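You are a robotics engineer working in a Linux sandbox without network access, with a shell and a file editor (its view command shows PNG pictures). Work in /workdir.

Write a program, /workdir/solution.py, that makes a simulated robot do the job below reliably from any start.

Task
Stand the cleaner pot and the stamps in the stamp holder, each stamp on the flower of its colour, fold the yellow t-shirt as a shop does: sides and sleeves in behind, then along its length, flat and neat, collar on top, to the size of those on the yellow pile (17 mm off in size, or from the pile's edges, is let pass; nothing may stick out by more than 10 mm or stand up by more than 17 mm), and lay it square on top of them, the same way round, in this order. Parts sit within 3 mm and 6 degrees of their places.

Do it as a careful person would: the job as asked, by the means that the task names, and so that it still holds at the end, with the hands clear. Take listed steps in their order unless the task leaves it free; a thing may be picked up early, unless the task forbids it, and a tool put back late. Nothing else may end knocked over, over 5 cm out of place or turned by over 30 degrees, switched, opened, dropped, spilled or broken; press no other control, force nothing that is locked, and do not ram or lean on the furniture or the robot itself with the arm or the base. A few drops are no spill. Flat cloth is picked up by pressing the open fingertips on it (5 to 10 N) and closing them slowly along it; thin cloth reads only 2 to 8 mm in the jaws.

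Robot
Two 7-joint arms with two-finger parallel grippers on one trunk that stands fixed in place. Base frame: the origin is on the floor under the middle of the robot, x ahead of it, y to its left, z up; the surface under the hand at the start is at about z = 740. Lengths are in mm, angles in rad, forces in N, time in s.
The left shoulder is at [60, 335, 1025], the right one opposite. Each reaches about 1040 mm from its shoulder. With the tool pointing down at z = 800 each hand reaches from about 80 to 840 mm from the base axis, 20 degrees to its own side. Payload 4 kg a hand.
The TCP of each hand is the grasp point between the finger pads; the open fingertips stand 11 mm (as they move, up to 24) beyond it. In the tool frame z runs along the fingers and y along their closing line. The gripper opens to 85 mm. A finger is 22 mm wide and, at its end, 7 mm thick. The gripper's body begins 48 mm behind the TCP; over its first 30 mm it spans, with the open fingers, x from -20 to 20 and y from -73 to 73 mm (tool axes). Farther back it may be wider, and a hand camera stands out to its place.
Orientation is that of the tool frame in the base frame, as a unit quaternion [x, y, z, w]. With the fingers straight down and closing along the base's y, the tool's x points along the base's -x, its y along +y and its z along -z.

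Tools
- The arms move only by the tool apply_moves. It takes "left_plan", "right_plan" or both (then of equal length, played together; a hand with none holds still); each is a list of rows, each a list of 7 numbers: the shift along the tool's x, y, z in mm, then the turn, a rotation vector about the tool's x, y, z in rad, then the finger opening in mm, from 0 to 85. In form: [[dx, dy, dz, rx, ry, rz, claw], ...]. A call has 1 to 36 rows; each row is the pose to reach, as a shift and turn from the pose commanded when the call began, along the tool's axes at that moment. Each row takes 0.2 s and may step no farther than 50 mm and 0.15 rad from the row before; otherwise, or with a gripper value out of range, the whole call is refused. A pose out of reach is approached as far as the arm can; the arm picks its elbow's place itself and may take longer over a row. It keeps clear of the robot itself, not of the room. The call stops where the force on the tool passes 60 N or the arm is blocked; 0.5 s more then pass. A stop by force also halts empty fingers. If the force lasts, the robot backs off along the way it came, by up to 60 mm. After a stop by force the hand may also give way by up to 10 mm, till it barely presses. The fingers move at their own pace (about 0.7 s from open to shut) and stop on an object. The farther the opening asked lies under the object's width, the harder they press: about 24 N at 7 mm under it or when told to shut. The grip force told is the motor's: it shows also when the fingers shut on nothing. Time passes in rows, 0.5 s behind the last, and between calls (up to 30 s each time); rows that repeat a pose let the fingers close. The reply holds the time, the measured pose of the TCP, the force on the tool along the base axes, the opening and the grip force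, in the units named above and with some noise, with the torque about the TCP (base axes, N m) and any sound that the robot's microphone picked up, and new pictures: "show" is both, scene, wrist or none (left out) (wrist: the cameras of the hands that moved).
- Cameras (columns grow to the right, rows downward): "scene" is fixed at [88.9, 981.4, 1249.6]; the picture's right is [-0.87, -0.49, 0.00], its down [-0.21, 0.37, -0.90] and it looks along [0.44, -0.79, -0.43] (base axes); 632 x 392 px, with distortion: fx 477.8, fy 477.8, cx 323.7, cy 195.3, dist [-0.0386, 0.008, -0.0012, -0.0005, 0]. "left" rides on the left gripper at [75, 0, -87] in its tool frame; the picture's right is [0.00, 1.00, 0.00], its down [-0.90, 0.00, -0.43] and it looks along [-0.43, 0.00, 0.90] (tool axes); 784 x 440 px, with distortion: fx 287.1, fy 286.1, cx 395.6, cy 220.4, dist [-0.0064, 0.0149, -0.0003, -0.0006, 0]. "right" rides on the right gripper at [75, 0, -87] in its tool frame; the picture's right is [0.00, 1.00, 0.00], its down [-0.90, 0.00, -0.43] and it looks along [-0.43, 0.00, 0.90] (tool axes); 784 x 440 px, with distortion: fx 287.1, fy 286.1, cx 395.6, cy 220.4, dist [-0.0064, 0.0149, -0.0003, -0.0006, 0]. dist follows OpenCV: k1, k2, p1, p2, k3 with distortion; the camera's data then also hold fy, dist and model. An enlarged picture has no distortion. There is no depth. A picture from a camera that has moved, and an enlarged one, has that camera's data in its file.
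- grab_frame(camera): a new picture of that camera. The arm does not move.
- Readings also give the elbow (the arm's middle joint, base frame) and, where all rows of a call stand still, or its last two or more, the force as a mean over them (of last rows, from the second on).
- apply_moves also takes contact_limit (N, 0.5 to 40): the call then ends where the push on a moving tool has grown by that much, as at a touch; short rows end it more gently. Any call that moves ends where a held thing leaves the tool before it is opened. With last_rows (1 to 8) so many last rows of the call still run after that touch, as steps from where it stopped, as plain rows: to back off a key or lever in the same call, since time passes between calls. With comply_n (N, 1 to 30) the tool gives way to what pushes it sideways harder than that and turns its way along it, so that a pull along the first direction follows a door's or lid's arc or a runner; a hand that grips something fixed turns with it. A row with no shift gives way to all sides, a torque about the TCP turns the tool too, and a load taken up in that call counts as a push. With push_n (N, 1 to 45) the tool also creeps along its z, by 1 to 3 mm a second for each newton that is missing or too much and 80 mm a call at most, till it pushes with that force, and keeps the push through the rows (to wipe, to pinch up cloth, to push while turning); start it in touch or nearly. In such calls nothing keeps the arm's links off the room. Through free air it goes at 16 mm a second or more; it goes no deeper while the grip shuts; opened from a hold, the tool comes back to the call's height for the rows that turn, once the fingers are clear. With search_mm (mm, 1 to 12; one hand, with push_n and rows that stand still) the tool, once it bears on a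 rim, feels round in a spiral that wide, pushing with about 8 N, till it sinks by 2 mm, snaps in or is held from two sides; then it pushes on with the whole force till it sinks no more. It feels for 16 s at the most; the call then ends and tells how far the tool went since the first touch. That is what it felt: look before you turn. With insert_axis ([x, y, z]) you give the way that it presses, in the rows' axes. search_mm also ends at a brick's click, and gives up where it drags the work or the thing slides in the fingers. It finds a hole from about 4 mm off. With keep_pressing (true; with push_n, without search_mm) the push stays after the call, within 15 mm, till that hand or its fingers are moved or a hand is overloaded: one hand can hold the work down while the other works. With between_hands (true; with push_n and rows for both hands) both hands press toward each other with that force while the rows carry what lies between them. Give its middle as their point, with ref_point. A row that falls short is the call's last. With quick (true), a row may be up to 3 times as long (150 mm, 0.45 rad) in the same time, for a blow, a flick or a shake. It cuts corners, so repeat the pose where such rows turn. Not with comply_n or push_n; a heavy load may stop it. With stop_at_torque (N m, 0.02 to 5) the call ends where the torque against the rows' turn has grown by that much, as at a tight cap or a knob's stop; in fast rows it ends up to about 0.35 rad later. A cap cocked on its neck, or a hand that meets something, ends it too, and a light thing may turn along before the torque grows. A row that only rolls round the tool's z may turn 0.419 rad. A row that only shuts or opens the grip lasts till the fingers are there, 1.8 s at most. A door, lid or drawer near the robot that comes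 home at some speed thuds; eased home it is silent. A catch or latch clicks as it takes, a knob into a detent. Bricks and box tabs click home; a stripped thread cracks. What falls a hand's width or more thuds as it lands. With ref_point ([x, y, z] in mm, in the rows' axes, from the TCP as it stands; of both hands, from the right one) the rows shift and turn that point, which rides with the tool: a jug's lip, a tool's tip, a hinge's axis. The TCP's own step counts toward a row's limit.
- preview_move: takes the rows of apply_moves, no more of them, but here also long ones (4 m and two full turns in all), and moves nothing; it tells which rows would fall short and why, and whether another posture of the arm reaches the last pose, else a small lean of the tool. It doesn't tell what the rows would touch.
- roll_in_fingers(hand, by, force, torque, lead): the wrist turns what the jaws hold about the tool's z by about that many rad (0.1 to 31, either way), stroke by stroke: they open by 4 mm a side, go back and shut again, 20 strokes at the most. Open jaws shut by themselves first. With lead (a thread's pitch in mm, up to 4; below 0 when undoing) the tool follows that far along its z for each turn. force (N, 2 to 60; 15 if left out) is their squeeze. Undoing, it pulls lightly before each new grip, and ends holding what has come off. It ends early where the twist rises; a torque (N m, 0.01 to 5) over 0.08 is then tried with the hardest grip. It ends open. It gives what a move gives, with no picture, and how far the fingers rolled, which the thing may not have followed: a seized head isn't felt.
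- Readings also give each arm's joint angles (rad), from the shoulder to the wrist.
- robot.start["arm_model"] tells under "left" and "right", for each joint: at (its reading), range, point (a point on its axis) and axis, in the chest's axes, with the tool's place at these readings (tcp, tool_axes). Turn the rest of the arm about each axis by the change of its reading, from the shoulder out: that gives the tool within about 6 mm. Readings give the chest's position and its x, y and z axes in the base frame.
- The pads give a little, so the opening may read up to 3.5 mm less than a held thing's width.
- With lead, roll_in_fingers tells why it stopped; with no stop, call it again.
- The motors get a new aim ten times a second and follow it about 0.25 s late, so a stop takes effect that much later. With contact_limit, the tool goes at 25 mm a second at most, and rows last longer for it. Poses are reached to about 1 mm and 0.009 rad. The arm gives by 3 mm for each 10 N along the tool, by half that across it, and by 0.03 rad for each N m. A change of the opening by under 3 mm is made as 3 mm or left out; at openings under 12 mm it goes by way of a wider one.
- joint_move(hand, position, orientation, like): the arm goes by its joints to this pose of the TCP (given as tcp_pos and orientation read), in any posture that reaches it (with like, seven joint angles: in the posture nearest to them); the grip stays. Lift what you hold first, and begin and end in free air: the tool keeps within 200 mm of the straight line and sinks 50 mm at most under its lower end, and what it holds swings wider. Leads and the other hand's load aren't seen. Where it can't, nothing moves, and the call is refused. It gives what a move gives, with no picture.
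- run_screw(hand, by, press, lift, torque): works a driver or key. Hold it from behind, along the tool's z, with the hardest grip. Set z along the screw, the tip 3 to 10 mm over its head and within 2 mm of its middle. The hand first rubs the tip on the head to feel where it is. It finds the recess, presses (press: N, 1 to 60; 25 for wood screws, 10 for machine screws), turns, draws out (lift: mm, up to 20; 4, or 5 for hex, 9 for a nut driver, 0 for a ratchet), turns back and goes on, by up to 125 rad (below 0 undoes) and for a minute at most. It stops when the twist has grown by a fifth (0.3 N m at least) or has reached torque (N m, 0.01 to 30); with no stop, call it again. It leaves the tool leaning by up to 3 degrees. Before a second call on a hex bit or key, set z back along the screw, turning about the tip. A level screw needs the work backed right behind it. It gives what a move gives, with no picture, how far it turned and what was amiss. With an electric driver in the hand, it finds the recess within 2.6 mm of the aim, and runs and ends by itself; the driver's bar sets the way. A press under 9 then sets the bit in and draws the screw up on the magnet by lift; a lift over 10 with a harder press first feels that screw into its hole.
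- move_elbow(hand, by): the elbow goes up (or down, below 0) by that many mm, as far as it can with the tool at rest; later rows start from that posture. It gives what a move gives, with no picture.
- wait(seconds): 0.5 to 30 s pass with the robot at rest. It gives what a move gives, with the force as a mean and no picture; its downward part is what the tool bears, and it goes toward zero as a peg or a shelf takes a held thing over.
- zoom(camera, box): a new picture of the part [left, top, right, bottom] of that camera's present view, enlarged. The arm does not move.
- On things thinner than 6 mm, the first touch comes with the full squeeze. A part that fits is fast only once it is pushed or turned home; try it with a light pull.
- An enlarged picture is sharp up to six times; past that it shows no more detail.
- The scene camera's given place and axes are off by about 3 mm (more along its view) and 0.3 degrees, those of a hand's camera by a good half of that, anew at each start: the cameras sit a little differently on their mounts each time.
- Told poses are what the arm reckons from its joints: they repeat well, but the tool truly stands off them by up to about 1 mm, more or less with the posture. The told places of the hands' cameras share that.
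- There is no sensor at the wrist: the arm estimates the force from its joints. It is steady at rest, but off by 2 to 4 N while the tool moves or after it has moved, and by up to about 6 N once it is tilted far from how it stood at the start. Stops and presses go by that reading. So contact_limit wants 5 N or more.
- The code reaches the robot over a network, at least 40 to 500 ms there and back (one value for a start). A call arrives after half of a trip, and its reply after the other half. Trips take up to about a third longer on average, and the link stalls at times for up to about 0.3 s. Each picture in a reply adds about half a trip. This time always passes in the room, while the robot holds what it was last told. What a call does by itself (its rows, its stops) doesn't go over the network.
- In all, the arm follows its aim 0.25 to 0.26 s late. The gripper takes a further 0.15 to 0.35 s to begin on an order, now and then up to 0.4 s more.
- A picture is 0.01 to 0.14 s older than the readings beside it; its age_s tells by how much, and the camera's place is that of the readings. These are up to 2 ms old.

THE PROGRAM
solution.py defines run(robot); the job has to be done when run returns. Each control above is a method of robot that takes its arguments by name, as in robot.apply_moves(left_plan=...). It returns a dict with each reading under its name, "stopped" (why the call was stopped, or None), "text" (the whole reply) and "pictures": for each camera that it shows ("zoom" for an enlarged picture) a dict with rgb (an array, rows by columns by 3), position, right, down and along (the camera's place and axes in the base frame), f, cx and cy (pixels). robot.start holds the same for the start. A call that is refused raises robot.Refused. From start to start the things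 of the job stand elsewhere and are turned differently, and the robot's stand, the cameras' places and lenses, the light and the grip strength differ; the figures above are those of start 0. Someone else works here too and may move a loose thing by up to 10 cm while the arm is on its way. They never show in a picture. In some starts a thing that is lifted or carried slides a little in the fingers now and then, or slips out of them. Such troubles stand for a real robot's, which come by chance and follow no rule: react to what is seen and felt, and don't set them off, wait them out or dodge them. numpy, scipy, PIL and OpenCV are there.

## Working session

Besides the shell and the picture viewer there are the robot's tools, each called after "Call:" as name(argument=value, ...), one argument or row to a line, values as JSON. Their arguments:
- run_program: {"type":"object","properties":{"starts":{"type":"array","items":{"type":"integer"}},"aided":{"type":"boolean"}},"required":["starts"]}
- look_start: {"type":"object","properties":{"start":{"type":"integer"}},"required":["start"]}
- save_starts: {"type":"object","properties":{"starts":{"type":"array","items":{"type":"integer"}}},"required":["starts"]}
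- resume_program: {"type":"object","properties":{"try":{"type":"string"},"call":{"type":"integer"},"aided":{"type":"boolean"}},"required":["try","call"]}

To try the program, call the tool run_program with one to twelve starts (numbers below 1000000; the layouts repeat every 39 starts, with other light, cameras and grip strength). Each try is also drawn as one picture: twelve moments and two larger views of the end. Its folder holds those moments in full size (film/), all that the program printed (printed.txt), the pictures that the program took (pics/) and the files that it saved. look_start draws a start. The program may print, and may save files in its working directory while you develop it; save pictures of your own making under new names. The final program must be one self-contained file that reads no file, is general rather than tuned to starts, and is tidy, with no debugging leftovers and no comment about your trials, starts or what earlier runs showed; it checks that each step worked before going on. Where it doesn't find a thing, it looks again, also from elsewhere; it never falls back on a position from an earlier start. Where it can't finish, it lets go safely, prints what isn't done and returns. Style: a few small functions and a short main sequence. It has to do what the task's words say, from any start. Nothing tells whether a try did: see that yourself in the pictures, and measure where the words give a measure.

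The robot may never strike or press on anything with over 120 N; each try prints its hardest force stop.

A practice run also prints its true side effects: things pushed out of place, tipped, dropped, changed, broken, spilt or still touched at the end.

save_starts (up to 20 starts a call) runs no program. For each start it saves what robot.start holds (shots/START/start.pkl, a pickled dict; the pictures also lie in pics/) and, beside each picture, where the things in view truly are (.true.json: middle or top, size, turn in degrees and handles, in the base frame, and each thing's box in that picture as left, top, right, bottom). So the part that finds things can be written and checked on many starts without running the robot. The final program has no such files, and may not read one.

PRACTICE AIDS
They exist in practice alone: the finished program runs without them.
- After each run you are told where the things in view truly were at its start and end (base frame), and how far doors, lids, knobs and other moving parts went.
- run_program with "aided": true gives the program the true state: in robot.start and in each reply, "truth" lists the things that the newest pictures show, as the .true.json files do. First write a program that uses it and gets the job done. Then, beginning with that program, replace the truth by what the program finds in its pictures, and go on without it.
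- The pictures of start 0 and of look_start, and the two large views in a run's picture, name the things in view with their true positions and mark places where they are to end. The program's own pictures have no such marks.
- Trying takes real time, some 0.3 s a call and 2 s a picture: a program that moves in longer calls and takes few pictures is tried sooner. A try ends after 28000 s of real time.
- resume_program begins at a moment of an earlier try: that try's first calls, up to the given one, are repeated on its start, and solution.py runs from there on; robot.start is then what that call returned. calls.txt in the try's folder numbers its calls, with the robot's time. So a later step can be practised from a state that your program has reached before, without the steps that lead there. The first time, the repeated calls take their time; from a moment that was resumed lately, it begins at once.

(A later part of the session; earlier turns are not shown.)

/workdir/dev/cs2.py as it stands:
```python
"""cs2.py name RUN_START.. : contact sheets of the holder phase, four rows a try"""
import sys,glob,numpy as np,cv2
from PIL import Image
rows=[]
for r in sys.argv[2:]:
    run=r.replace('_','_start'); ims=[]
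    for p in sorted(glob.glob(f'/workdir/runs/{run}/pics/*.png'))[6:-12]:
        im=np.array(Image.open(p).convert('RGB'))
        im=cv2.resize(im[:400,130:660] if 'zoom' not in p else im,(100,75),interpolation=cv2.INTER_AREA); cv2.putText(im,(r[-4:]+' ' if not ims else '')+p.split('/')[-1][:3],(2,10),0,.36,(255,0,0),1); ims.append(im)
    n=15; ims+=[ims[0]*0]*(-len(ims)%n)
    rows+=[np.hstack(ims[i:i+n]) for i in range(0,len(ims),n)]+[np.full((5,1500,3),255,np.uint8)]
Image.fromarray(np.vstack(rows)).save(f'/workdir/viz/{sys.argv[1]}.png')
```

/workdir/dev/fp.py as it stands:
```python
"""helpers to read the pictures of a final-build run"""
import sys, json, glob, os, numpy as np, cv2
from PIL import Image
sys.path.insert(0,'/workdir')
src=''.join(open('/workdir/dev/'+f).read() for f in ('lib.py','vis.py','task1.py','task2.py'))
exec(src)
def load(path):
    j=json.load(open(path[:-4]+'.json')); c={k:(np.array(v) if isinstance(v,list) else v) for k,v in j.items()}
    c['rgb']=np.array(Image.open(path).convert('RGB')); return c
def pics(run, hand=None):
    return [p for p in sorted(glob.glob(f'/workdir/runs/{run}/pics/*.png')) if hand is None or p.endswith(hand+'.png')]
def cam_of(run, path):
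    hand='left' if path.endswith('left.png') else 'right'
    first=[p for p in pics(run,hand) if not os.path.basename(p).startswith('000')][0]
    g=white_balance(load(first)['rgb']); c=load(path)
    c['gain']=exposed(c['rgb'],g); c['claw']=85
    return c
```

Call:
run_program(
  starts=[3051,3052,3053,3054,3055,3056,3057,3058,3059,3060,3061,3062],
)

```text
start 3051: the program ran to its end; ended at 489 s after 234 calls; force stops 0; side effects: none; picture: runs/056_start3051/film.png
truly, at the start (base frame, mm): red fabric stamp middle [433.0, 594.0, 764.0], turned -115.0 degrees; blue fabric stamp middle [475.0, 264.0, 764.0], turned -114.0 degrees; green fabric stamp middle [403.0, 470.0, 764.0], turned -24.0 degrees; purple fabric stamp middle [491.0, 566.0, 764.0], turned -96.0 degrees; pink fabric stamp middle [384.0, 315.0, 764.0], turned -96.0 degrees; orange fabric stamp middle [414.0, 384.0, 764.0], turned -4.0 degrees; cleaner pot middle [656.0, -252.0, 769.0], turned 79.0 degrees; yellow t-shirt middle [569.0, 41.0, 742.0], its own corners (two of the hem, then the upper outer ends) [[314.0, 168.0, 742.0], [367.0, -160.0, 742.0], [723.0, -190.0, 743.0], [642.0, 308.0, 743.0]], the middle of its top edge [769.0, 73.0, 742.0], 100% lying open; stamp holder middle [621.0, 450.0, 751.0], turned -90.0 degrees; leaflet middle [879.0, 422.0, 873.0], turned -80.0 degrees; folded yellow t-shirt middle [455.0, -300.0, 771.0], turned -90.0 degrees; folded yellow t-shirt middle [454.0, -309.0, 750.0], turned -92.0 degrees
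truly, at the end (base frame, mm): red fabric stamp middle [556.0, 509.0, 777.0], turned -90.0 degrees; blue fabric stamp middle [556.0, 451.0, 777.0], turned -90.0 degrees; green fabric stamp middle [556.0, 392.0, 777.0], turned -90.0 degrees; purple fabric stamp middle [621.0, 509.0, 777.0], turned -90.0 degrees; pink fabric stamp middle [621.0, 450.0, 777.0], turned -90.0 degrees; orange fabric stamp middle [621.0, 391.0, 777.0], turned -90.0 degrees; cleaner pot middle [684.0, 451.0, 782.0], turned 123.0 degrees; yellow t-shirt middle [454.0, -302.0, 792.0], its own corners (two of the hem, then the upper outer ends) [[538.0, -273.0, 790.0], [537.0, -330.0, 791.0], [482.0, -267.0, 790.0], [505.0, -344.0, 795.0]], the middle of its top edge [568.0, -302.0, 782.0], 28% lying open; stamp holder middle [621.0, 450.0, 751.0], turned -90.0 degrees; folded yellow t-shirt middle [455.0, -300.0, 771.0], turned -90.0 degrees; folded yellow t-shirt middle [454.0, -309.0, 750.0], turned -92.0 degrees
Done.

start 3052: the program ran to its end; ended at 437 s after 235 calls; force stops 0; side effects: none; picture: runs/056_start3052/film.png
truly, at the start (base frame, mm): red fabric stamp middle [376.0, 505.0, 764.0], turned -51.0 degrees; blue fabric stamp middle [411.0, 181.0, 764.0], turned 60.0 degrees; green fabric stamp middle [346.0, 387.0, 764.0], turned -67.0 degrees; purple fabric stamp middle [523.0, 484.0, 764.0], turned -75.0 degrees; pink fabric stamp middle [323.0, 141.0, 764.0], turned -59.0 degrees; orange fabric stamp middle [403.0, 274.0, 764.0], turned -74.0 degrees; cleaner pot middle [567.0, -309.0, 769.0], turned 175.0 degrees; yellow t-shirt middle [526.0, -49.0, 742.0], its own corners (two of the hem, then the upper outer ends) [[271.0, 79.0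, 742.0], [323.0, -250.0, 742.0], [679.0, -280.0, 743.0], [600.0, 218.0, 743.0]], the middle of its top edge [726.0, -17.0, 742.0], 100% lying open; stamp holder middle [571.0, 350.0, 751.0], turned -90.0 degrees; leaflet middle [848.0, 291.0, 873.0], turned -87.0 degrees
truly, at the end (base frame, mm): red fabric stamp middle [506.0, 408.0, 777.0], turned -90.0 degrees; blue fabric stamp middle [506.0, 350.0, 777.0], turned 90.0 degrees; green fabric stamp middle [506.0, 291.0, 777.0], turned -90.0 degrees; purple fabric stamp middle [572.0, 408.0, 777.0], turned -90.0 degrees; pink fabric stamp middle [572.0, 349.0, 777.0], turned -90.0 degrees; orange fabric stamp middle [572.0, 293.0, 777.0], turned -90.0 degrees; cleaner pot middle [634.0, 350.0, 782.0], turned -133.0 degrees; yellow t-shirt middle [473.0, -480.0, 793.0], its own corners (two of the hem, then the upper outer ends) [[550.0, -456.0, 785.0], [537.0, -514.0, 790.0], [500.0, -444.0, 790.0], [516.0, -529.0, 799.0]], the middle of its top edge [592.0, -515.0, 778.0], 28% lying open; folded yellow t-shirt middle [475.0, -477.0, 771.0], turned -98.0 degrees; folded yellow t-shirt middle [472.0, -491.0, 750.0], turned -101.0 degrees; stamp holder middle [571.0, 350.0, 751.0], turned -90.0 degrees
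Done.

start 3053: the program ran to its end; ended at 523 s after 281 calls; force stops 0; side effects: none; picture: runs/056_start3053/film.png
truly, at the start (base frame, mm): red fabric stamp middle [349.0, 375.0, 764.0], turned -81.0 degrees; blue fabric stamp middle [471.0, 157.0, 764.0], turned -85.0 degrees; green fabric stamp middle [455.0, 217.0, 764.0], turned -21.0 degrees; purple fabric stamp middle [525.0, 432.0, 764.0], turned -116.0 degrees; pink fabric stamp middle [360.0, 231.0, 764.0], turned -72.0 degrees; orange fabric stamp middle [427.0, 297.0, 764.0], turned -138.0 degrees; cleaner pot middle [694.0, -467.0, 769.0], turned 31.0 degrees; yellow t-shirt middle [576.0, -99.0, 742.0], its own corners (two of the hem, then the upper outer ends) [[321.0, 29.0, 742.0], [373.0, -300.0, 742.0], [729.0, -330.0, 743.0], [650.0, 168.0, 743.0]], the middle of its top edge [776.0, -67.0, 742.0], 100% lying open; stamp holder middle [621.0, 300.0, 751.0], turned -90.0 degrees
truly, at the end (base frame, mm): red fabric stamp middle [555.0, 358.0, 777.0], turned -90.0 degrees; blue fabric stamp middle [556.0, 301.0, 777.0], turned -90.0 degrees; green fabric stamp middle [556.0, 243.0, 777.0], turned -90.0 degrees; purple fabric stamp middle [622.0, 359.0, 777.0], turned -90.0 degrees; pink fabric stamp middle [621.0, 301.0, 777.0], turned -90.0 degrees; orange fabric stamp middle [622.0, 243.0, 777.0], turned -90.0 degrees; cleaner pot middle [683.0, 301.0, 782.0], turned 133.0 degrees; yellow t-shirt middle [497.0, -541.0, 792.0], its own corners (two of the hem, then the upper outer ends) [[585.0, -543.0, 789.0], [552.0, -587.0, 790.0], [520.0, -504.0, 791.0], [533.0, -595.0, 797.0]], the middle of its top edge [605.0, -592.0, 784.0], 29% lying open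; folded yellow t-shirt middle [499.0, -545.0, 771.0], turned -112.0 degrees; folded yellow t-shirt middle [493.0, -548.0, 750.0], turned -115.0 degrees; stamp holder middle [621.0, 300.0, 751.0], turned -90.0 degrees
Done.

start 3054: the program ran to its end; ended at 520 s after 258 calls; force stops 0; side effects: none; picture: runs/056_start3054/film.png
truly, at the start (base frame, mm): red fabric stamp middle [464.0, 371.0, 764.0], turned -66.0 degrees; blue fabric stamp middle [610.0, 96.0, 764.0], turned -108.0 degrees; green fabric stamp middle [456.0, 277.0, 764.0], turned 168.0 degrees; purple fabric stamp middle [538.0, 344.0, 764.0], turned -127.0 degrees; pink fabric stamp middle [545.0, 129.0, 764.0], turned 82.0 degrees; orange fabric stamp middle [472.0, 121.0, 764.0], turned -124.0 degrees; cleaner pot middle [908.0, -477.0, 769.0], turned -176.0 degrees; yellow t-shirt middle [676.0, -149.0, 742.0], its own corners (two of the hem, then the upper outer ends) [[421.0, -21.0, 742.0], [473.0, -350.0, 742.0], [829.0, -381.0, 743.0], [750.0, 118.0, 743.0]], the middle of its top edge [876.0, -117.0, 742.0], 100% lying open; stamp holder middle [721.0, 250.0, 751.0], turned -90.0 degrees
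truly, at the end (base frame, mm): red fabric stamp middle [655.0, 308.0, 777.0], turned -90.0 degrees; blue fabric stamp middle [655.0, 251.0, 777.0], turned -90.0 degrees; green fabric stamp middle [654.0, 192.0, 777.0], turned 90.0 degrees; purple fabric stamp middle [721.0, 309.0, 777.0], turned -90.0 degrees; pink fabric stamp middle [721.0, 250.0, 777.0], turned 90.0 degrees; orange fabric stamp middle [720.0, 192.0, 777.0], turned -90.0 degrees; cleaner pot middle [782.0, 250.0, 782.0], turned -102.0 degrees; yellow t-shirt middle [605.0, -571.0, 793.0], its own corners (two of the hem, then the upper outer ends) [[671.0, -499.0, 787.0], [683.0, -563.0, 788.0], [616.0, -520.0, 790.0], [660.0, -598.0, 795.0]], the middle of its top edge [713.0, -539.0, 783.0], 28% lying open; folded yellow t-shirt middle [612.0, -564.0, 771.0], turned -68.0 degrees; folded yellow t-shirt middle [614.0, -572.0, 750.0], turned -71.0 degrees
Done.

start 3055: the program ran to its end; ended at 646 s after 290 calls; force stops 0; side effects: none; picture: runs/056_start3055/film.png
truly, at the start (base frame, mm): red fabric stamp middle [514.0, 565.0, 764.0], turned 35.0 degrees; blue fabric stamp middle [439.0, 225.0, 764.0], turned -91.0 degrees; green fabric stamp middle [397.0, 399.0, 764.0], turned 159.0 degrees; purple fabric stamp middle [423.0, 475.0, 764.0], turned -53.0 degrees; pink fabric stamp middle [421.0, 320.0, 764.0], turned -67.0 degrees; orange fabric stamp middle [504.0, 429.0, 764.0], turned -95.0 degrees; cleaner pot middle [876.0, -381.0, 769.0], turned 89.0 degrees; yellow t-shirt middle [626.0, 1.0, 742.0], its own corners (two of the hem, then the upper outer ends) [[371.0, 129.0, 742.0], [423.0, -200.0, 742.0], [779.0, -231.0, 743.0], [700.0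, 268.0, 743.0]], the middle of its top edge [826.0, 33.0, 742.0], 100% lying open; stamp holder middle [671.0, 400.0, 751.0], turned -90.0 degrees; leaflet middle [911.0, 333.0, 873.0], turned -90.0 degrees
truly, at the end (base frame, mm): red fabric stamp middle [606.0, 458.0, 777.0], turned 90.0 degrees; blue fabric stamp middle [606.0, 400.0, 777.0], turned -90.0 degrees; green fabric stamp middle [605.0, 342.0, 777.0], turned 90.0 degrees; purple fabric stamp middle [673.0, 457.0, 777.0], turned -90.0 degrees; pink fabric stamp middle [673.0, 400.0, 777.0], turned -90.0 degrees; orange fabric stamp middle [672.0, 342.0, 777.0], turned -90.0 degrees; cleaner pot middle [733.0, 400.0, 782.0], turned -136.0 degrees; yellow t-shirt middle [625.0, -355.0, 792.0], its own corners (two of the hem, then the upper outer ends) [[713.0, -338.0, 788.0], [701.0, -404.0, 791.0], [653.0, -325.0, 790.0], [667.0, -405.0, 796.0]], the middle of its top edge [741.0, -384.0, 783.0], 29% lying open; folded yellow t-shirt middle [629.0, -352.0, 771.0], turned -103.0 degrees; folded yellow t-shirt middle [625.0, -362.0, 750.0], turned -106.0 degrees; stamp holder middle [671.0, 400.0, 751.0], turned -90.0 degrees
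Done.

start 3056: the program ran to its end; ended at 480 s after 251 calls; force stops 0; side effects: none; picture: runs/056_start3056/film.png
truly, at the start (base frame, mm): red fabric stamp middle [415.0, 442.0, 764.0], turned -93.0 degrees; blue fabric stamp middle [608.0, 207.0, 764.0], turned -110.0 degrees; green fabric stamp middle [535.0, 272.0, 764.0], turned -53.0 degrees; purple fabric stamp middle [591.0, 502.0, 764.0], turned -129.0 degrees; pink fabric stamp middle [551.0, 169.0, 764.0], turned -83.0 degrees; orange fabric stamp middle [443.0, 301.0, 764.0], turned -123.0 degrees; cleaner pot middle [736.0, -465.0, 769.0], turned 116.0 degrees; yellow t-shirt middle [626.0, -49.0, 742.0], its own corners (two of the hem, then the upper outer ends) [[371.0, 79.0, 742.0], [423.0, -250.0, 742.0], [779.0, -280.0, 743.0], [700.0, 218.0, 743.0]], the middle of its top edge [826.0, -17.0, 742.0], 100% lying open; stamp holder middle [671.0, 350.0, 751.0], turned -90.0 degrees
truly, at the end (base frame, mm): red fabric stamp middle [605.0, 408.0, 777.0], turned -90.0 degrees; blue fabric stamp middle [605.0, 350.0, 777.0], turned -90.0 degrees; green fabric stamp middle [605.0, 292.0, 777.0], turned -90.0 degrees; purple fabric stamp middle [671.0, 408.0, 777.0], turned -90.0 degrees; pink fabric stamp middle [671.0, 351.0, 777.0], turned -91.0 degrees; orange fabric stamp middle [672.0, 293.0, 777.0], turned -90.0 degrees; cleaner pot middle [733.0, 350.0, 782.0], turned -153.0 degrees; yellow t-shirt middle [534.0, -472.0, 792.0], its own corners (two of the hem, then the upper outer ends) [[609.0, -420.0, 789.0], [613.0, -480.0, 791.0], [546.0, -420.0, 791.0], [582.0, -516.0, 795.0]], the middle of its top edge [649.0, -472.0, 780.0], 28% lying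 open; folded yellow t-shirt middle [534.0, -474.0, 771.0], turned -83.0 degrees; folded yellow t-shirt middle [536.0, -478.0, 750.0], turned -86.0 degrees; stamp holder middle [671.0, 350.0, 751.0], turned -90.0 degrees
Done.

start 3057: the program ran to its end; ended at 691 s after 351 calls; force stops 0; side effects: none; picture: runs/056_start3057/film.png
truly, at the start (base frame, mm): red fabric stamp middle [444.0, 487.0, 764.0], turned -73.0 degrees; blue fabric stamp middle [589.0, 193.0, 764.0], turned -150.0 degrees; green fabric stamp middle [424.0, 372.0, 764.0], turned -23.0 degrees; purple fabric stamp middle [493.0, 422.0, 764.0], turned -113.0 degrees; pink fabric stamp middle [394.0, 288.0, 764.0], turned -69.0 degrees; orange fabric stamp middle [498.0, 335.0, 764.0], turned -117.0 degrees; cleaner pot middle [727.0, -384.0, 769.0], turned 20.0 degrees; yellow t-shirt middle [626.0, -49.0, 742.0], its own corners (two of the hem, then the upper outer ends) [[371.0, 79.0, 742.0], [423.0, -250.0, 742.0], [779.0, -281.0, 743.0], [700.0, 218.0, 743.0]], the middle of its top edge [826.0, -17.0, 742.0], 100% lying open; stamp holder middle [671.0, 350.0, 751.0], turned -90.0 degrees
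truly, at the end (base frame, mm): red fabric stamp middle [606.0, 408.0, 777.0], turned -89.0 degrees; blue fabric stamp middle [605.0, 350.0, 777.0], turned -90.0 degrees; green fabric stamp middle [606.0, 293.0, 777.0], turned -90.0 degrees; purple fabric stamp middle [672.0, 409.0, 777.0], turned -90.0 degrees; pink fabric stamp middle [672.0, 349.0, 777.0], turned -90.0 degrees; orange fabric stamp middle [672.0, 292.0, 777.0], turned -90.0 degrees; cleaner pot middle [733.0, 350.0, 782.0], turned 115.0 degrees; yellow t-shirt middle [523.0, -448.0, 792.0], its own corners (two of the hem, then the upper outer ends) [[608.0, -425.0, 788.0], [593.0, -490.0, 791.0], [540.0, -413.0, 789.0], [565.0, -498.0, 795.0]], the middle of its top edge [642.0, -470.0, 784.0], 29% lying open; folded yellow t-shirt middle [530.0, -450.0, 771.0], turned -96.0 degrees; folded yellow t-shirt middle [527.0, -464.0, 750.0], turned -98.0 degrees; stamp holder middle [671.0, 350.0, 751.0], turned -90.0 degrees
Done.

start 3058: the program ran to its end; ended at 480 s after 271 calls; force stops 0; side effects: none; picture: runs/056_start3058/film.png
truly, at the start (base frame, mm): red fabric stamp middle [379.0, 442.0, 764.0], turned -121.0 degrees; blue fabric stamp middle [528.0, 156.0, 764.0], turned -112.0 degrees; green fabric stamp middle [354.0, 324.0, 764.0], turned -50.0 degrees; purple fabric stamp middle [554.0, 431.0, 764.0], turned -99.0 degrees; pink fabric stamp middle [436.0, 240.0, 764.0], turned -96.0 degrees; orange fabric stamp middle [486.0, 366.0, 764.0], turned -117.0 degrees; cleaner pot middle [597.0, -353.0, 769.0], turned 53.0 degrees; yellow t-shirt middle [576.0, -99.0, 742.0], its own corners (two of the hem, then the upper outer ends) [[321.0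, 29.0, 742.0], [373.0, -300.0, 742.0], [729.0, -330.0, 743.0], [650.0, 168.0, 743.0]], the middle of its top edge [776.0, -67.0, 742.0], 100% lying open; stamp holder middle [621.0, 300.0, 751.0], turned -90.0 degrees; leaflet middle [875.0, 267.0, 873.0], turned -98.0 degrees
truly, at the end (base frame, mm): red fabric stamp middle [555.0, 359.0, 777.0], turned -90.0 degrees; blue fabric stamp middle [555.0, 300.0, 777.0], turned -91.0 degrees; green fabric stamp middle [555.0, 242.0, 777.0], turned -90.0 degrees; purple fabric stamp middle [621.0, 358.0, 777.0], turned -90.0 degrees; pink fabric stamp middle [621.0, 301.0, 777.0], turned -90.0 degrees; orange fabric stamp middle [621.0, 243.0, 777.0], turned -90.0 degrees; cleaner pot middle [683.0, 301.0, 782.0], turned 148.0 degrees; yellow t-shirt middle [490.0, -558.0, 792.0], its own corners (two of the hem, then the upper outer ends) [[566.0, -497.0, 789.0], [579.0, -574.0, 791.0], [510.0, -524.0, 787.0], [547.0, -583.0, 796.0]], the middle of its top edge [603.0, -526.0, 783.0], 29% lying open; folded yellow t-shirt middle [489.0, -556.0, 771.0], turned -75.0 degrees; folded yellow t-shirt middle [491.0, -559.0, 750.0], turned -77.0 degrees; stamp holder middle [620.0, 300.0, 751.0], turned -90.0 degrees
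Done.

start 3059: the program ran to its end; ended at 483 s after 251 calls; force stops 0; side effects: none; picture: runs/056_start3059/film.png
truly, at the start (base frame, mm): red fabric stamp middle [468.0, 467.0, 764.0], turned 100.0 degrees; blue fabric stamp middle [408.0, 139.0, 764.0], turned -78.0 degrees; green fabric stamp middle [488.0, 201.0, 764.0], turned -80.0 degrees; purple fabric stamp middle [441.0, 398.0, 764.0], turned -72.0 degrees; pink fabric stamp middle [372.0, 222.0, 764.0], turned -92.0 degrees; orange fabric stamp middle [440.0, 314.0, 764.0], turned 96.0 degrees; cleaner pot middle [787.0, -431.0, 769.0], turned -119.0 degrees; yellow t-shirt middle [576.0, -99.0, 742.0], its own corners (two of the hem, then the upper outer ends) [[321.0, 29.0, 742.0], [373.0, -300.0, 742.0], [729.0, -330.0, 743.0], [650.0, 168.0, 743.0]], the middle of its top edge [776.0, -67.0, 742.0], 100% lying open; stamp holder middle [621.0, 300.0, 751.0], turned -90.0 degrees
truly, at the end (base frame, mm): red fabric stamp middle [555.0, 358.0, 777.0], turned 90.0 degrees; blue fabric stamp middle [555.0, 300.0, 777.0], turned -90.0 degrees; green fabric stamp middle [555.0, 242.0, 777.0], turned -90.0 degrees; purple fabric stamp middle [622.0, 358.0, 777.0], turned -90.0 degrees; pink fabric stamp middle [622.0, 300.0, 777.0], turned -90.0 degrees; orange fabric stamp middle [621.0, 242.0, 777.0], turned 90.0 degrees; cleaner pot middle [682.0, 300.0, 782.0], turned 9.0 degrees; yellow t-shirt middle [516.0, -509.0, 792.0], its own corners (two of the hem, then the upper outer ends) [[604.0, -486.0, 788.0], [588.0, -556.0, 791.0], [554.0, -468.0, 791.0], [547.0, -576.0, 796.0]], the middle of its top edge [636.0, -523.0, 782.0], 29% lying open; folded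 yellow t-shirt middle [519.0, -502.0, 771.0], turned -98.0 degrees; folded yellow t-shirt middle [516.0, -516.0, 750.0], turned -100.0 degrees; stamp holder middle [621.0, 300.0, 751.0], turned -90.0 degrees
Done.

start 3060: the program ran to its end; ended at 467 s after 251 calls; force stops 0; side effects: none; picture: runs/056_start3060/film.png
truly, at the start (base frame, mm): red fabric stamp middle [503.0, 541.0, 764.0], turned -95.0 degrees; blue fabric stamp middle [629.0, 238.0, 764.0], turned 128.0 degrees; green fabric stamp middle [538.0, 335.0, 764.0], turned -84.0 degrees; purple fabric stamp middle [582.0, 519.0, 764.0], turned -68.0 degrees; pink fabric stamp middle [475.0, 227.0, 764.0], turned -52.0 degrees; orange fabric stamp middle [524.0, 400.0, 764.0], turned 150.0 degrees; cleaner pot middle [912.0, -284.0, 769.0], turned 169.0 degrees; yellow t-shirt middle [676.0, 1.0, 742.0], its own corners (two of the hem, then the upper outer ends) [[421.0, 129.0, 742.0], [473.0, -200.0, 742.0], [829.0, -230.0, 743.0], [750.0, 268.0, 743.0]], the middle of its top edge [876.0, 33.0, 742.0], 100% lying open; folded yellow t-shirt middle [591.0, -323.0, 771.0], turned -75.0 degrees; folded yellow t-shirt middle [593.0, -325.0, 750.0], turned -78.0 degrees; stamp holder middle [721.0, 400.0, 751.0], turned -90.0 degrees
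truly, at the end (base frame, mm): red fabric stamp middle [656.0, 458.0, 777.0], turned -90.0 degrees; blue fabric stamp middle [656.0, 401.0, 777.0], turned 90.0 degrees; green fabric stamp middle [655.0, 342.0, 777.0], turned -90.0 degrees; purple fabric stamp middle [722.0, 458.0, 777.0], turned -90.0 degrees; pink fabric stamp middle [722.0, 400.0, 777.0], turned -90.0 degrees; orange fabric stamp middle [721.0, 342.0, 777.0], turned 90.0 degrees; cleaner pot middle [783.0, 399.0, 782.0], turned -64.0 degrees; yellow t-shirt middle [587.0, -318.0, 792.0], its own corners (two of the hem, then the upper outer ends) [[650.0, -267.0, 791.0], [668.0, -337.0, 791.0], [609.0, -276.0, 790.0], [650.0, -339.0, 795.0]], the middle of its top edge [701.0, -288.0, 784.0], 30% lying open; folded yellow t-shirt middle [591.0, -323.0, 771.0], turned -75.0 degrees; folded yellow t-shirt middle [593.0, -325.0, 750.0], turned -78.0 degrees; stamp holder middle [721.0, 400.0, 751.0], turned -90.0 degrees
Done.

start 3061: the program ran to its end; ended at 616 s after 284 calls; force stops 0; side effects: none; picture: runs/056_start3061/film.png
truly, at the start (base frame, mm): red fabric stamp middle [480.0, 456.0, 764.0], turned -60.0 degrees; blue fabric stamp middle [502.0, 191.0, 764.0], turned -145.0 degrees; green fabric stamp middle [566.0, 284.0, 764.0], turned -26.0 degrees; purple fabric stamp middle [567.0, 485.0, 764.0], turned -77.0 degrees; pink fabric stamp middle [483.0, 341.0, 764.0], turned -52.0 degrees; orange fabric stamp middle [584.0, 402.0, 764.0], turned -110.0 degrees; cleaner pot middle [785.0, -429.0, 769.0], turned -164.0 degrees; yellow t-shirt middle [676.0, -49.0, 742.0], its own corners (two of the hem, then the upper outer ends) [[421.0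, 79.0, 742.0], [473.0, -250.0, 742.0], [829.0, -281.0, 743.0], [750.0, 218.0, 743.0]], the middle of its top edge [876.0, -17.0, 742.0], 100% lying open; stamp holder middle [721.0, 350.0, 751.0], turned -90.0 degrees
truly, at the end (base frame, mm): red fabric stamp middle [654.0, 407.0, 777.0], turned -90.0 degrees; blue fabric stamp middle [654.0, 351.0, 777.0], turned -90.0 degrees; green fabric stamp middle [654.0, 293.0, 777.0], turned -90.0 degrees; purple fabric stamp middle [721.0, 408.0, 777.0], turned -90.0 degrees; pink fabric stamp middle [721.0, 351.0, 777.0], turned -90.0 degrees; orange fabric stamp middle [720.0, 291.0, 777.0], turned -90.0 degrees; cleaner pot middle [782.0, 350.0, 782.0], turned -95.0 degrees; yellow t-shirt middle [582.0, -417.0, 792.0], its own corners (two of the hem, then the upper outer ends) [[660.0, -381.0, 788.0], [654.0, -446.0, 792.0], [612.0, -381.0, 789.0], [622.0, -466.0, 795.0]], the middle of its top edge [702.0, -431.0, 784.0], 29% lying open; folded yellow t-shirt middle [586.0, -415.0, 771.0], turned -92.0 degrees; folded yellow t-shirt middle [585.0, -425.0, 750.0], turned -94.0 degrees
Done.

start 3062: the program ran to its end; ended at 493 s after 254 calls; force stops 0; side effects: none; picture: runs/056_start3062/film.png
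truly, at the start (base frame, mm): red fabric stamp middle [457.0, 510.0, 764.0], turned -141.0 degrees; blue fabric stamp middle [563.0, 290.0, 764.0], turned -78.0 degrees; green fabric stamp middle [493.0, 409.0, 764.0], turned -57.0 degrees; purple fabric stamp middle [535.0, 491.0, 764.0], turned -151.0 degrees; pink fabric stamp middle [458.0, 195.0, 764.0], turned -103.0 degrees; orange fabric stamp middle [499.0, 294.0, 764.0], turned -106.0 degrees; cleaner pot middle [795.0, -388.0, 769.0], turned 89.0 degrees; yellow t-shirt middle [676.0, 1.0, 742.0], its own corners (two of the hem, then the upper outer ends) [[421.0, 129.0, 742.0], [473.0, -200.0, 742.0], [829.0, -231.0, 743.0], [750.0, 268.0, 743.0]], the middle of its top edge [876.0, 33.0, 742.0], 100% lying open; stamp holder middle [721.0, 400.0, 751.0], turned -90.0 degrees
truly, at the end (base frame, mm): red fabric stamp middle [654.0, 457.0, 777.0], turned -90.0 degrees; blue fabric stamp middle [654.0, 401.0, 777.0], turned -90.0 degrees; green fabric stamp middle [654.0, 342.0, 777.0], turned -91.0 degrees; purple fabric stamp middle [720.0, 458.0, 777.0], turned -90.0 degrees; pink fabric stamp middle [720.0, 400.0, 777.0], turned -90.0 degrees; orange fabric stamp middle [720.0, 342.0, 777.0], turned -90.0 degrees; cleaner pot middle [781.0, 399.0, 782.0], turned 160.0 degrees; yellow t-shirt middle [612.0, -392.0, 792.0], its own corners (two of the hem, then the upper outer ends) [[688.0, -362.0, 789.0], [690.0, -426.0, 791.0], [621.0, -368.0, 786.0], [659.0, -441.0, 795.0]], the middle of its top edge [731.0, -389.0, 782.0], 28% lying open; folded yellow t-shirt middle [613.0, -392.0, 771.0], turned -87.0 degrees; folded yellow t-shirt middle [613.0, -399.0, 750.0], turned -90.0 degrees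; stamp holder middle [719.0, 400.0, 751.0], turned -90.0 degrees
Done.
```

```bash
cd /workdir && python3 dev/fin.py 056 | cut -c10-200; for d in runs/056_*; do echo -n "${d: -4}:$(ls $d/pics/*.png | wc -l) "; done; python3 dev/cs2.py s2 056_3053 056_3055 056_3057;  python3 dev/cs2.py s3 056_3058 056_3061
```

```text
3051 [ 455. -299.] 2 edges [14. -0. -4. -4.] print 0.79 [-53.   2.] 0
3052 [ 475. -473.] -8 edges [14.  5. -3. -7.] print 0.78 [-45.  -6.] 0
3053 [ 498. -541.] -22 edges [12.  6.  4. -0.] print 0.82 [-51.   0.] 0
3054 [ 612. -561.] 22 edges [ 5. -4. -5. -6.] print 0.78 [-58.  -6.] -4
3055 [ 628. -352.] -14 edges [12.  3. -8. -2.] print 0.81 [-50.  -3.] 0
3056 [ 532. -468.] 8 edges [12.  5.  3. -4.] print 0.78 [-48. -10.] 0
3057 [ 530. -445.] -4 edges [4. 3. 1. 2.] print 0.82 [-53.   2.] -4
3058 [ 492. -554.] 16 edges [12.  6. -4.  0.] print 0.8 [-51.   6.] 0
3059 [ 517. -502.] -8 edges [ 12.   1.  -4. -12.] print 0.81 [-47.  -2.] 0
3060 [ 591. -320.] 16 edges [7. 2. 1. 7.] print 0.81 [-48.   6.] 0
3061 [ 586. -412.] -2 edges [ 9.  3. -2. -4.] print 0.78 [-49.  -2.] 0
3062 [ 615. -391.] 2 edges [10.  6.  2. -2.] print 0.83 [-46.   4.] 0
3051:61 3052:61 3053:76 3054:71 3055:71 3056:66 3057:88 3058:71 3059:66 3060:66 3061:71 3062:66 
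```

View /workdir/viz/s.png

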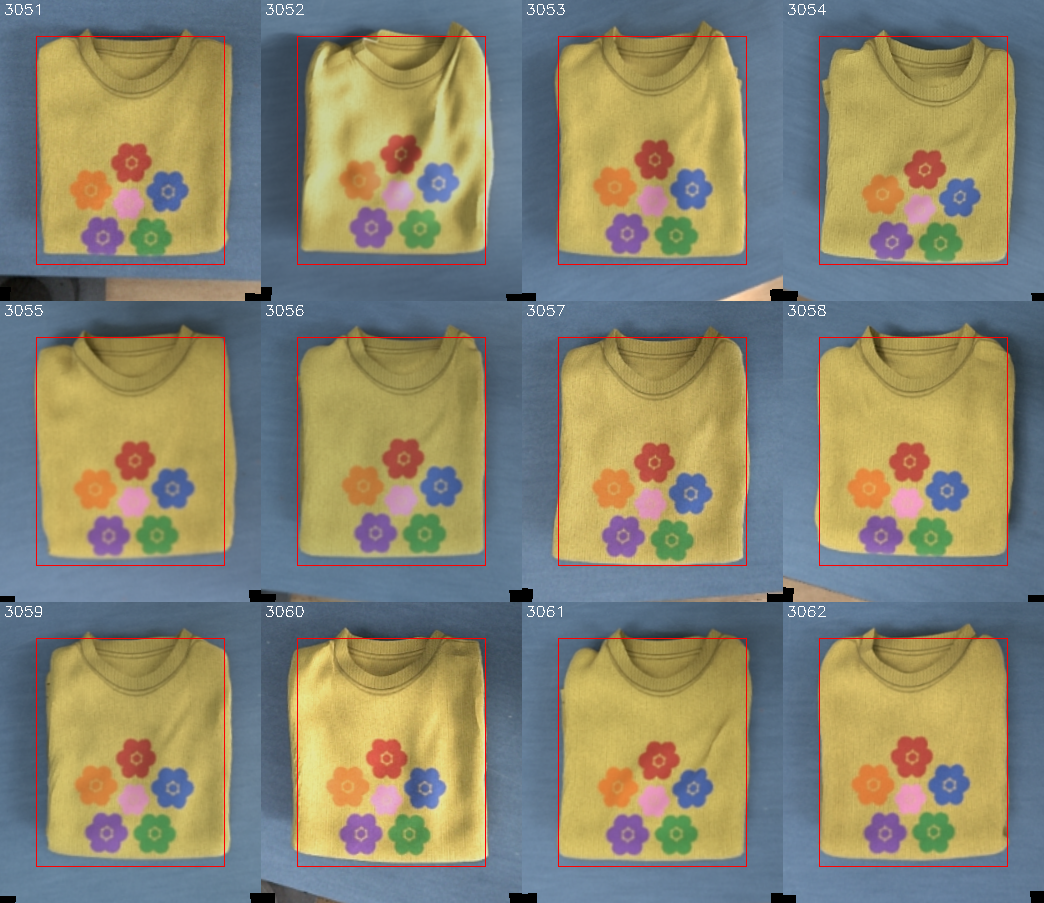

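View /workdir/viz/s2.png

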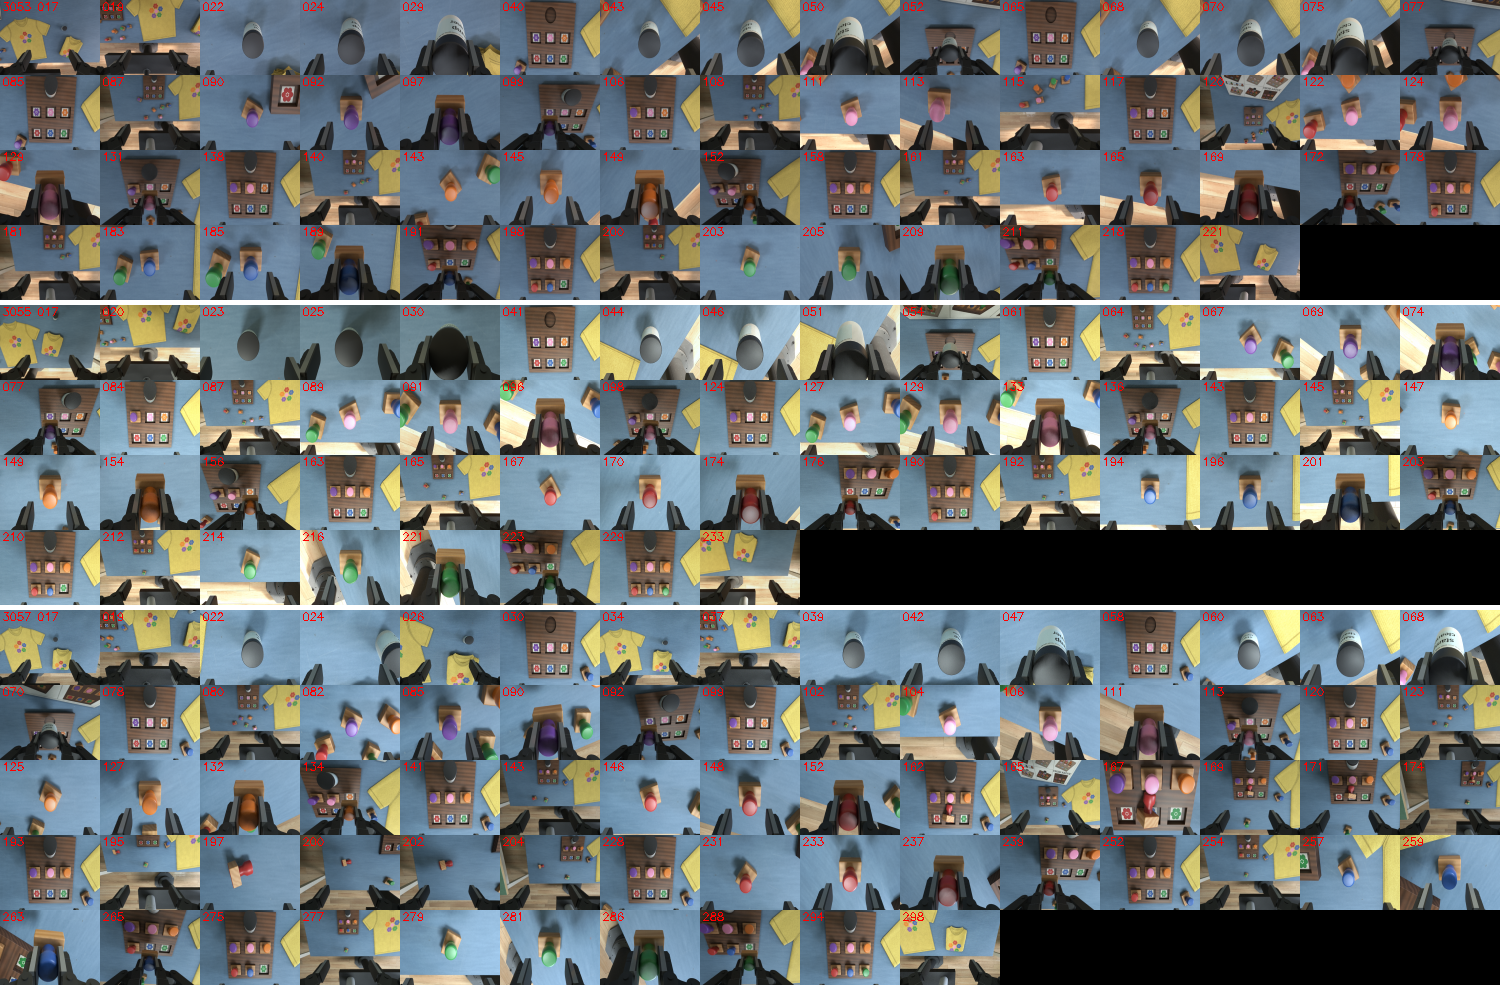

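View /workdir/viz/s3.png

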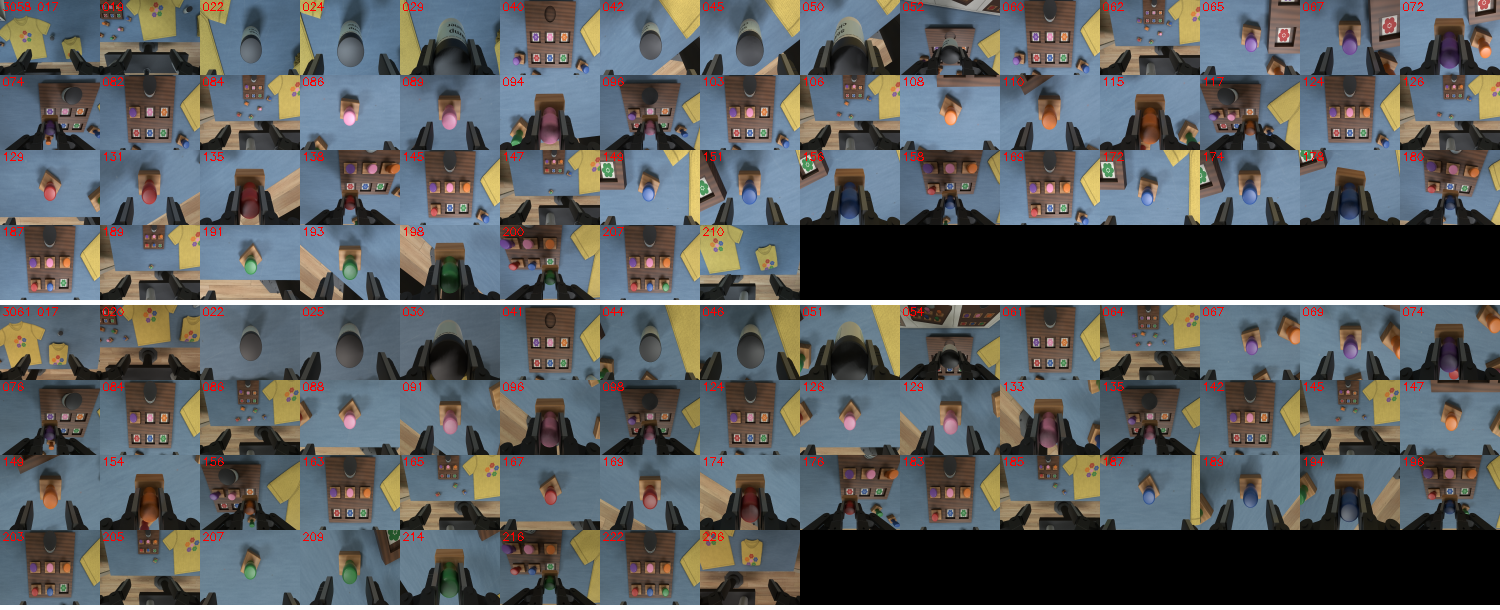

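```bash
cd /workdir && python3 dev/cs2.py s 056_3054 && cmp solution.py runs/056_start3062/solution.py && echo "solution.py is the tried one"
```

```text
solution.py is the tried one
```

View /workdir/viz/s.png

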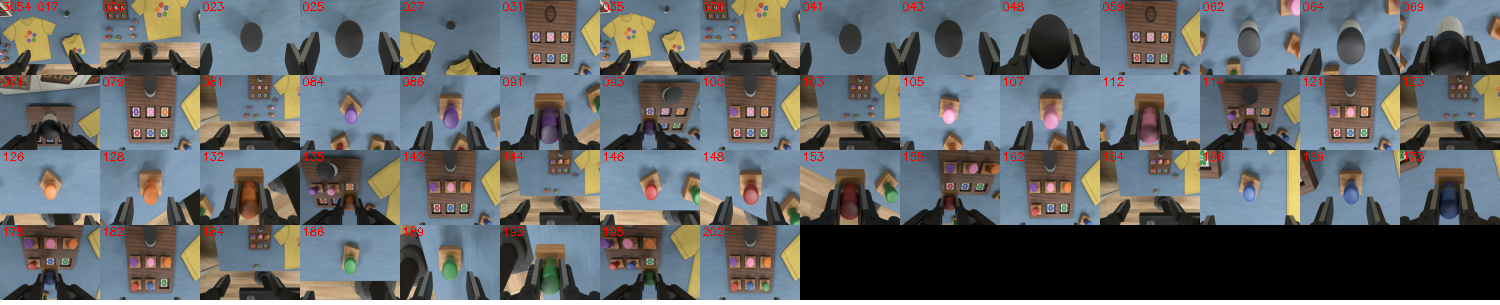

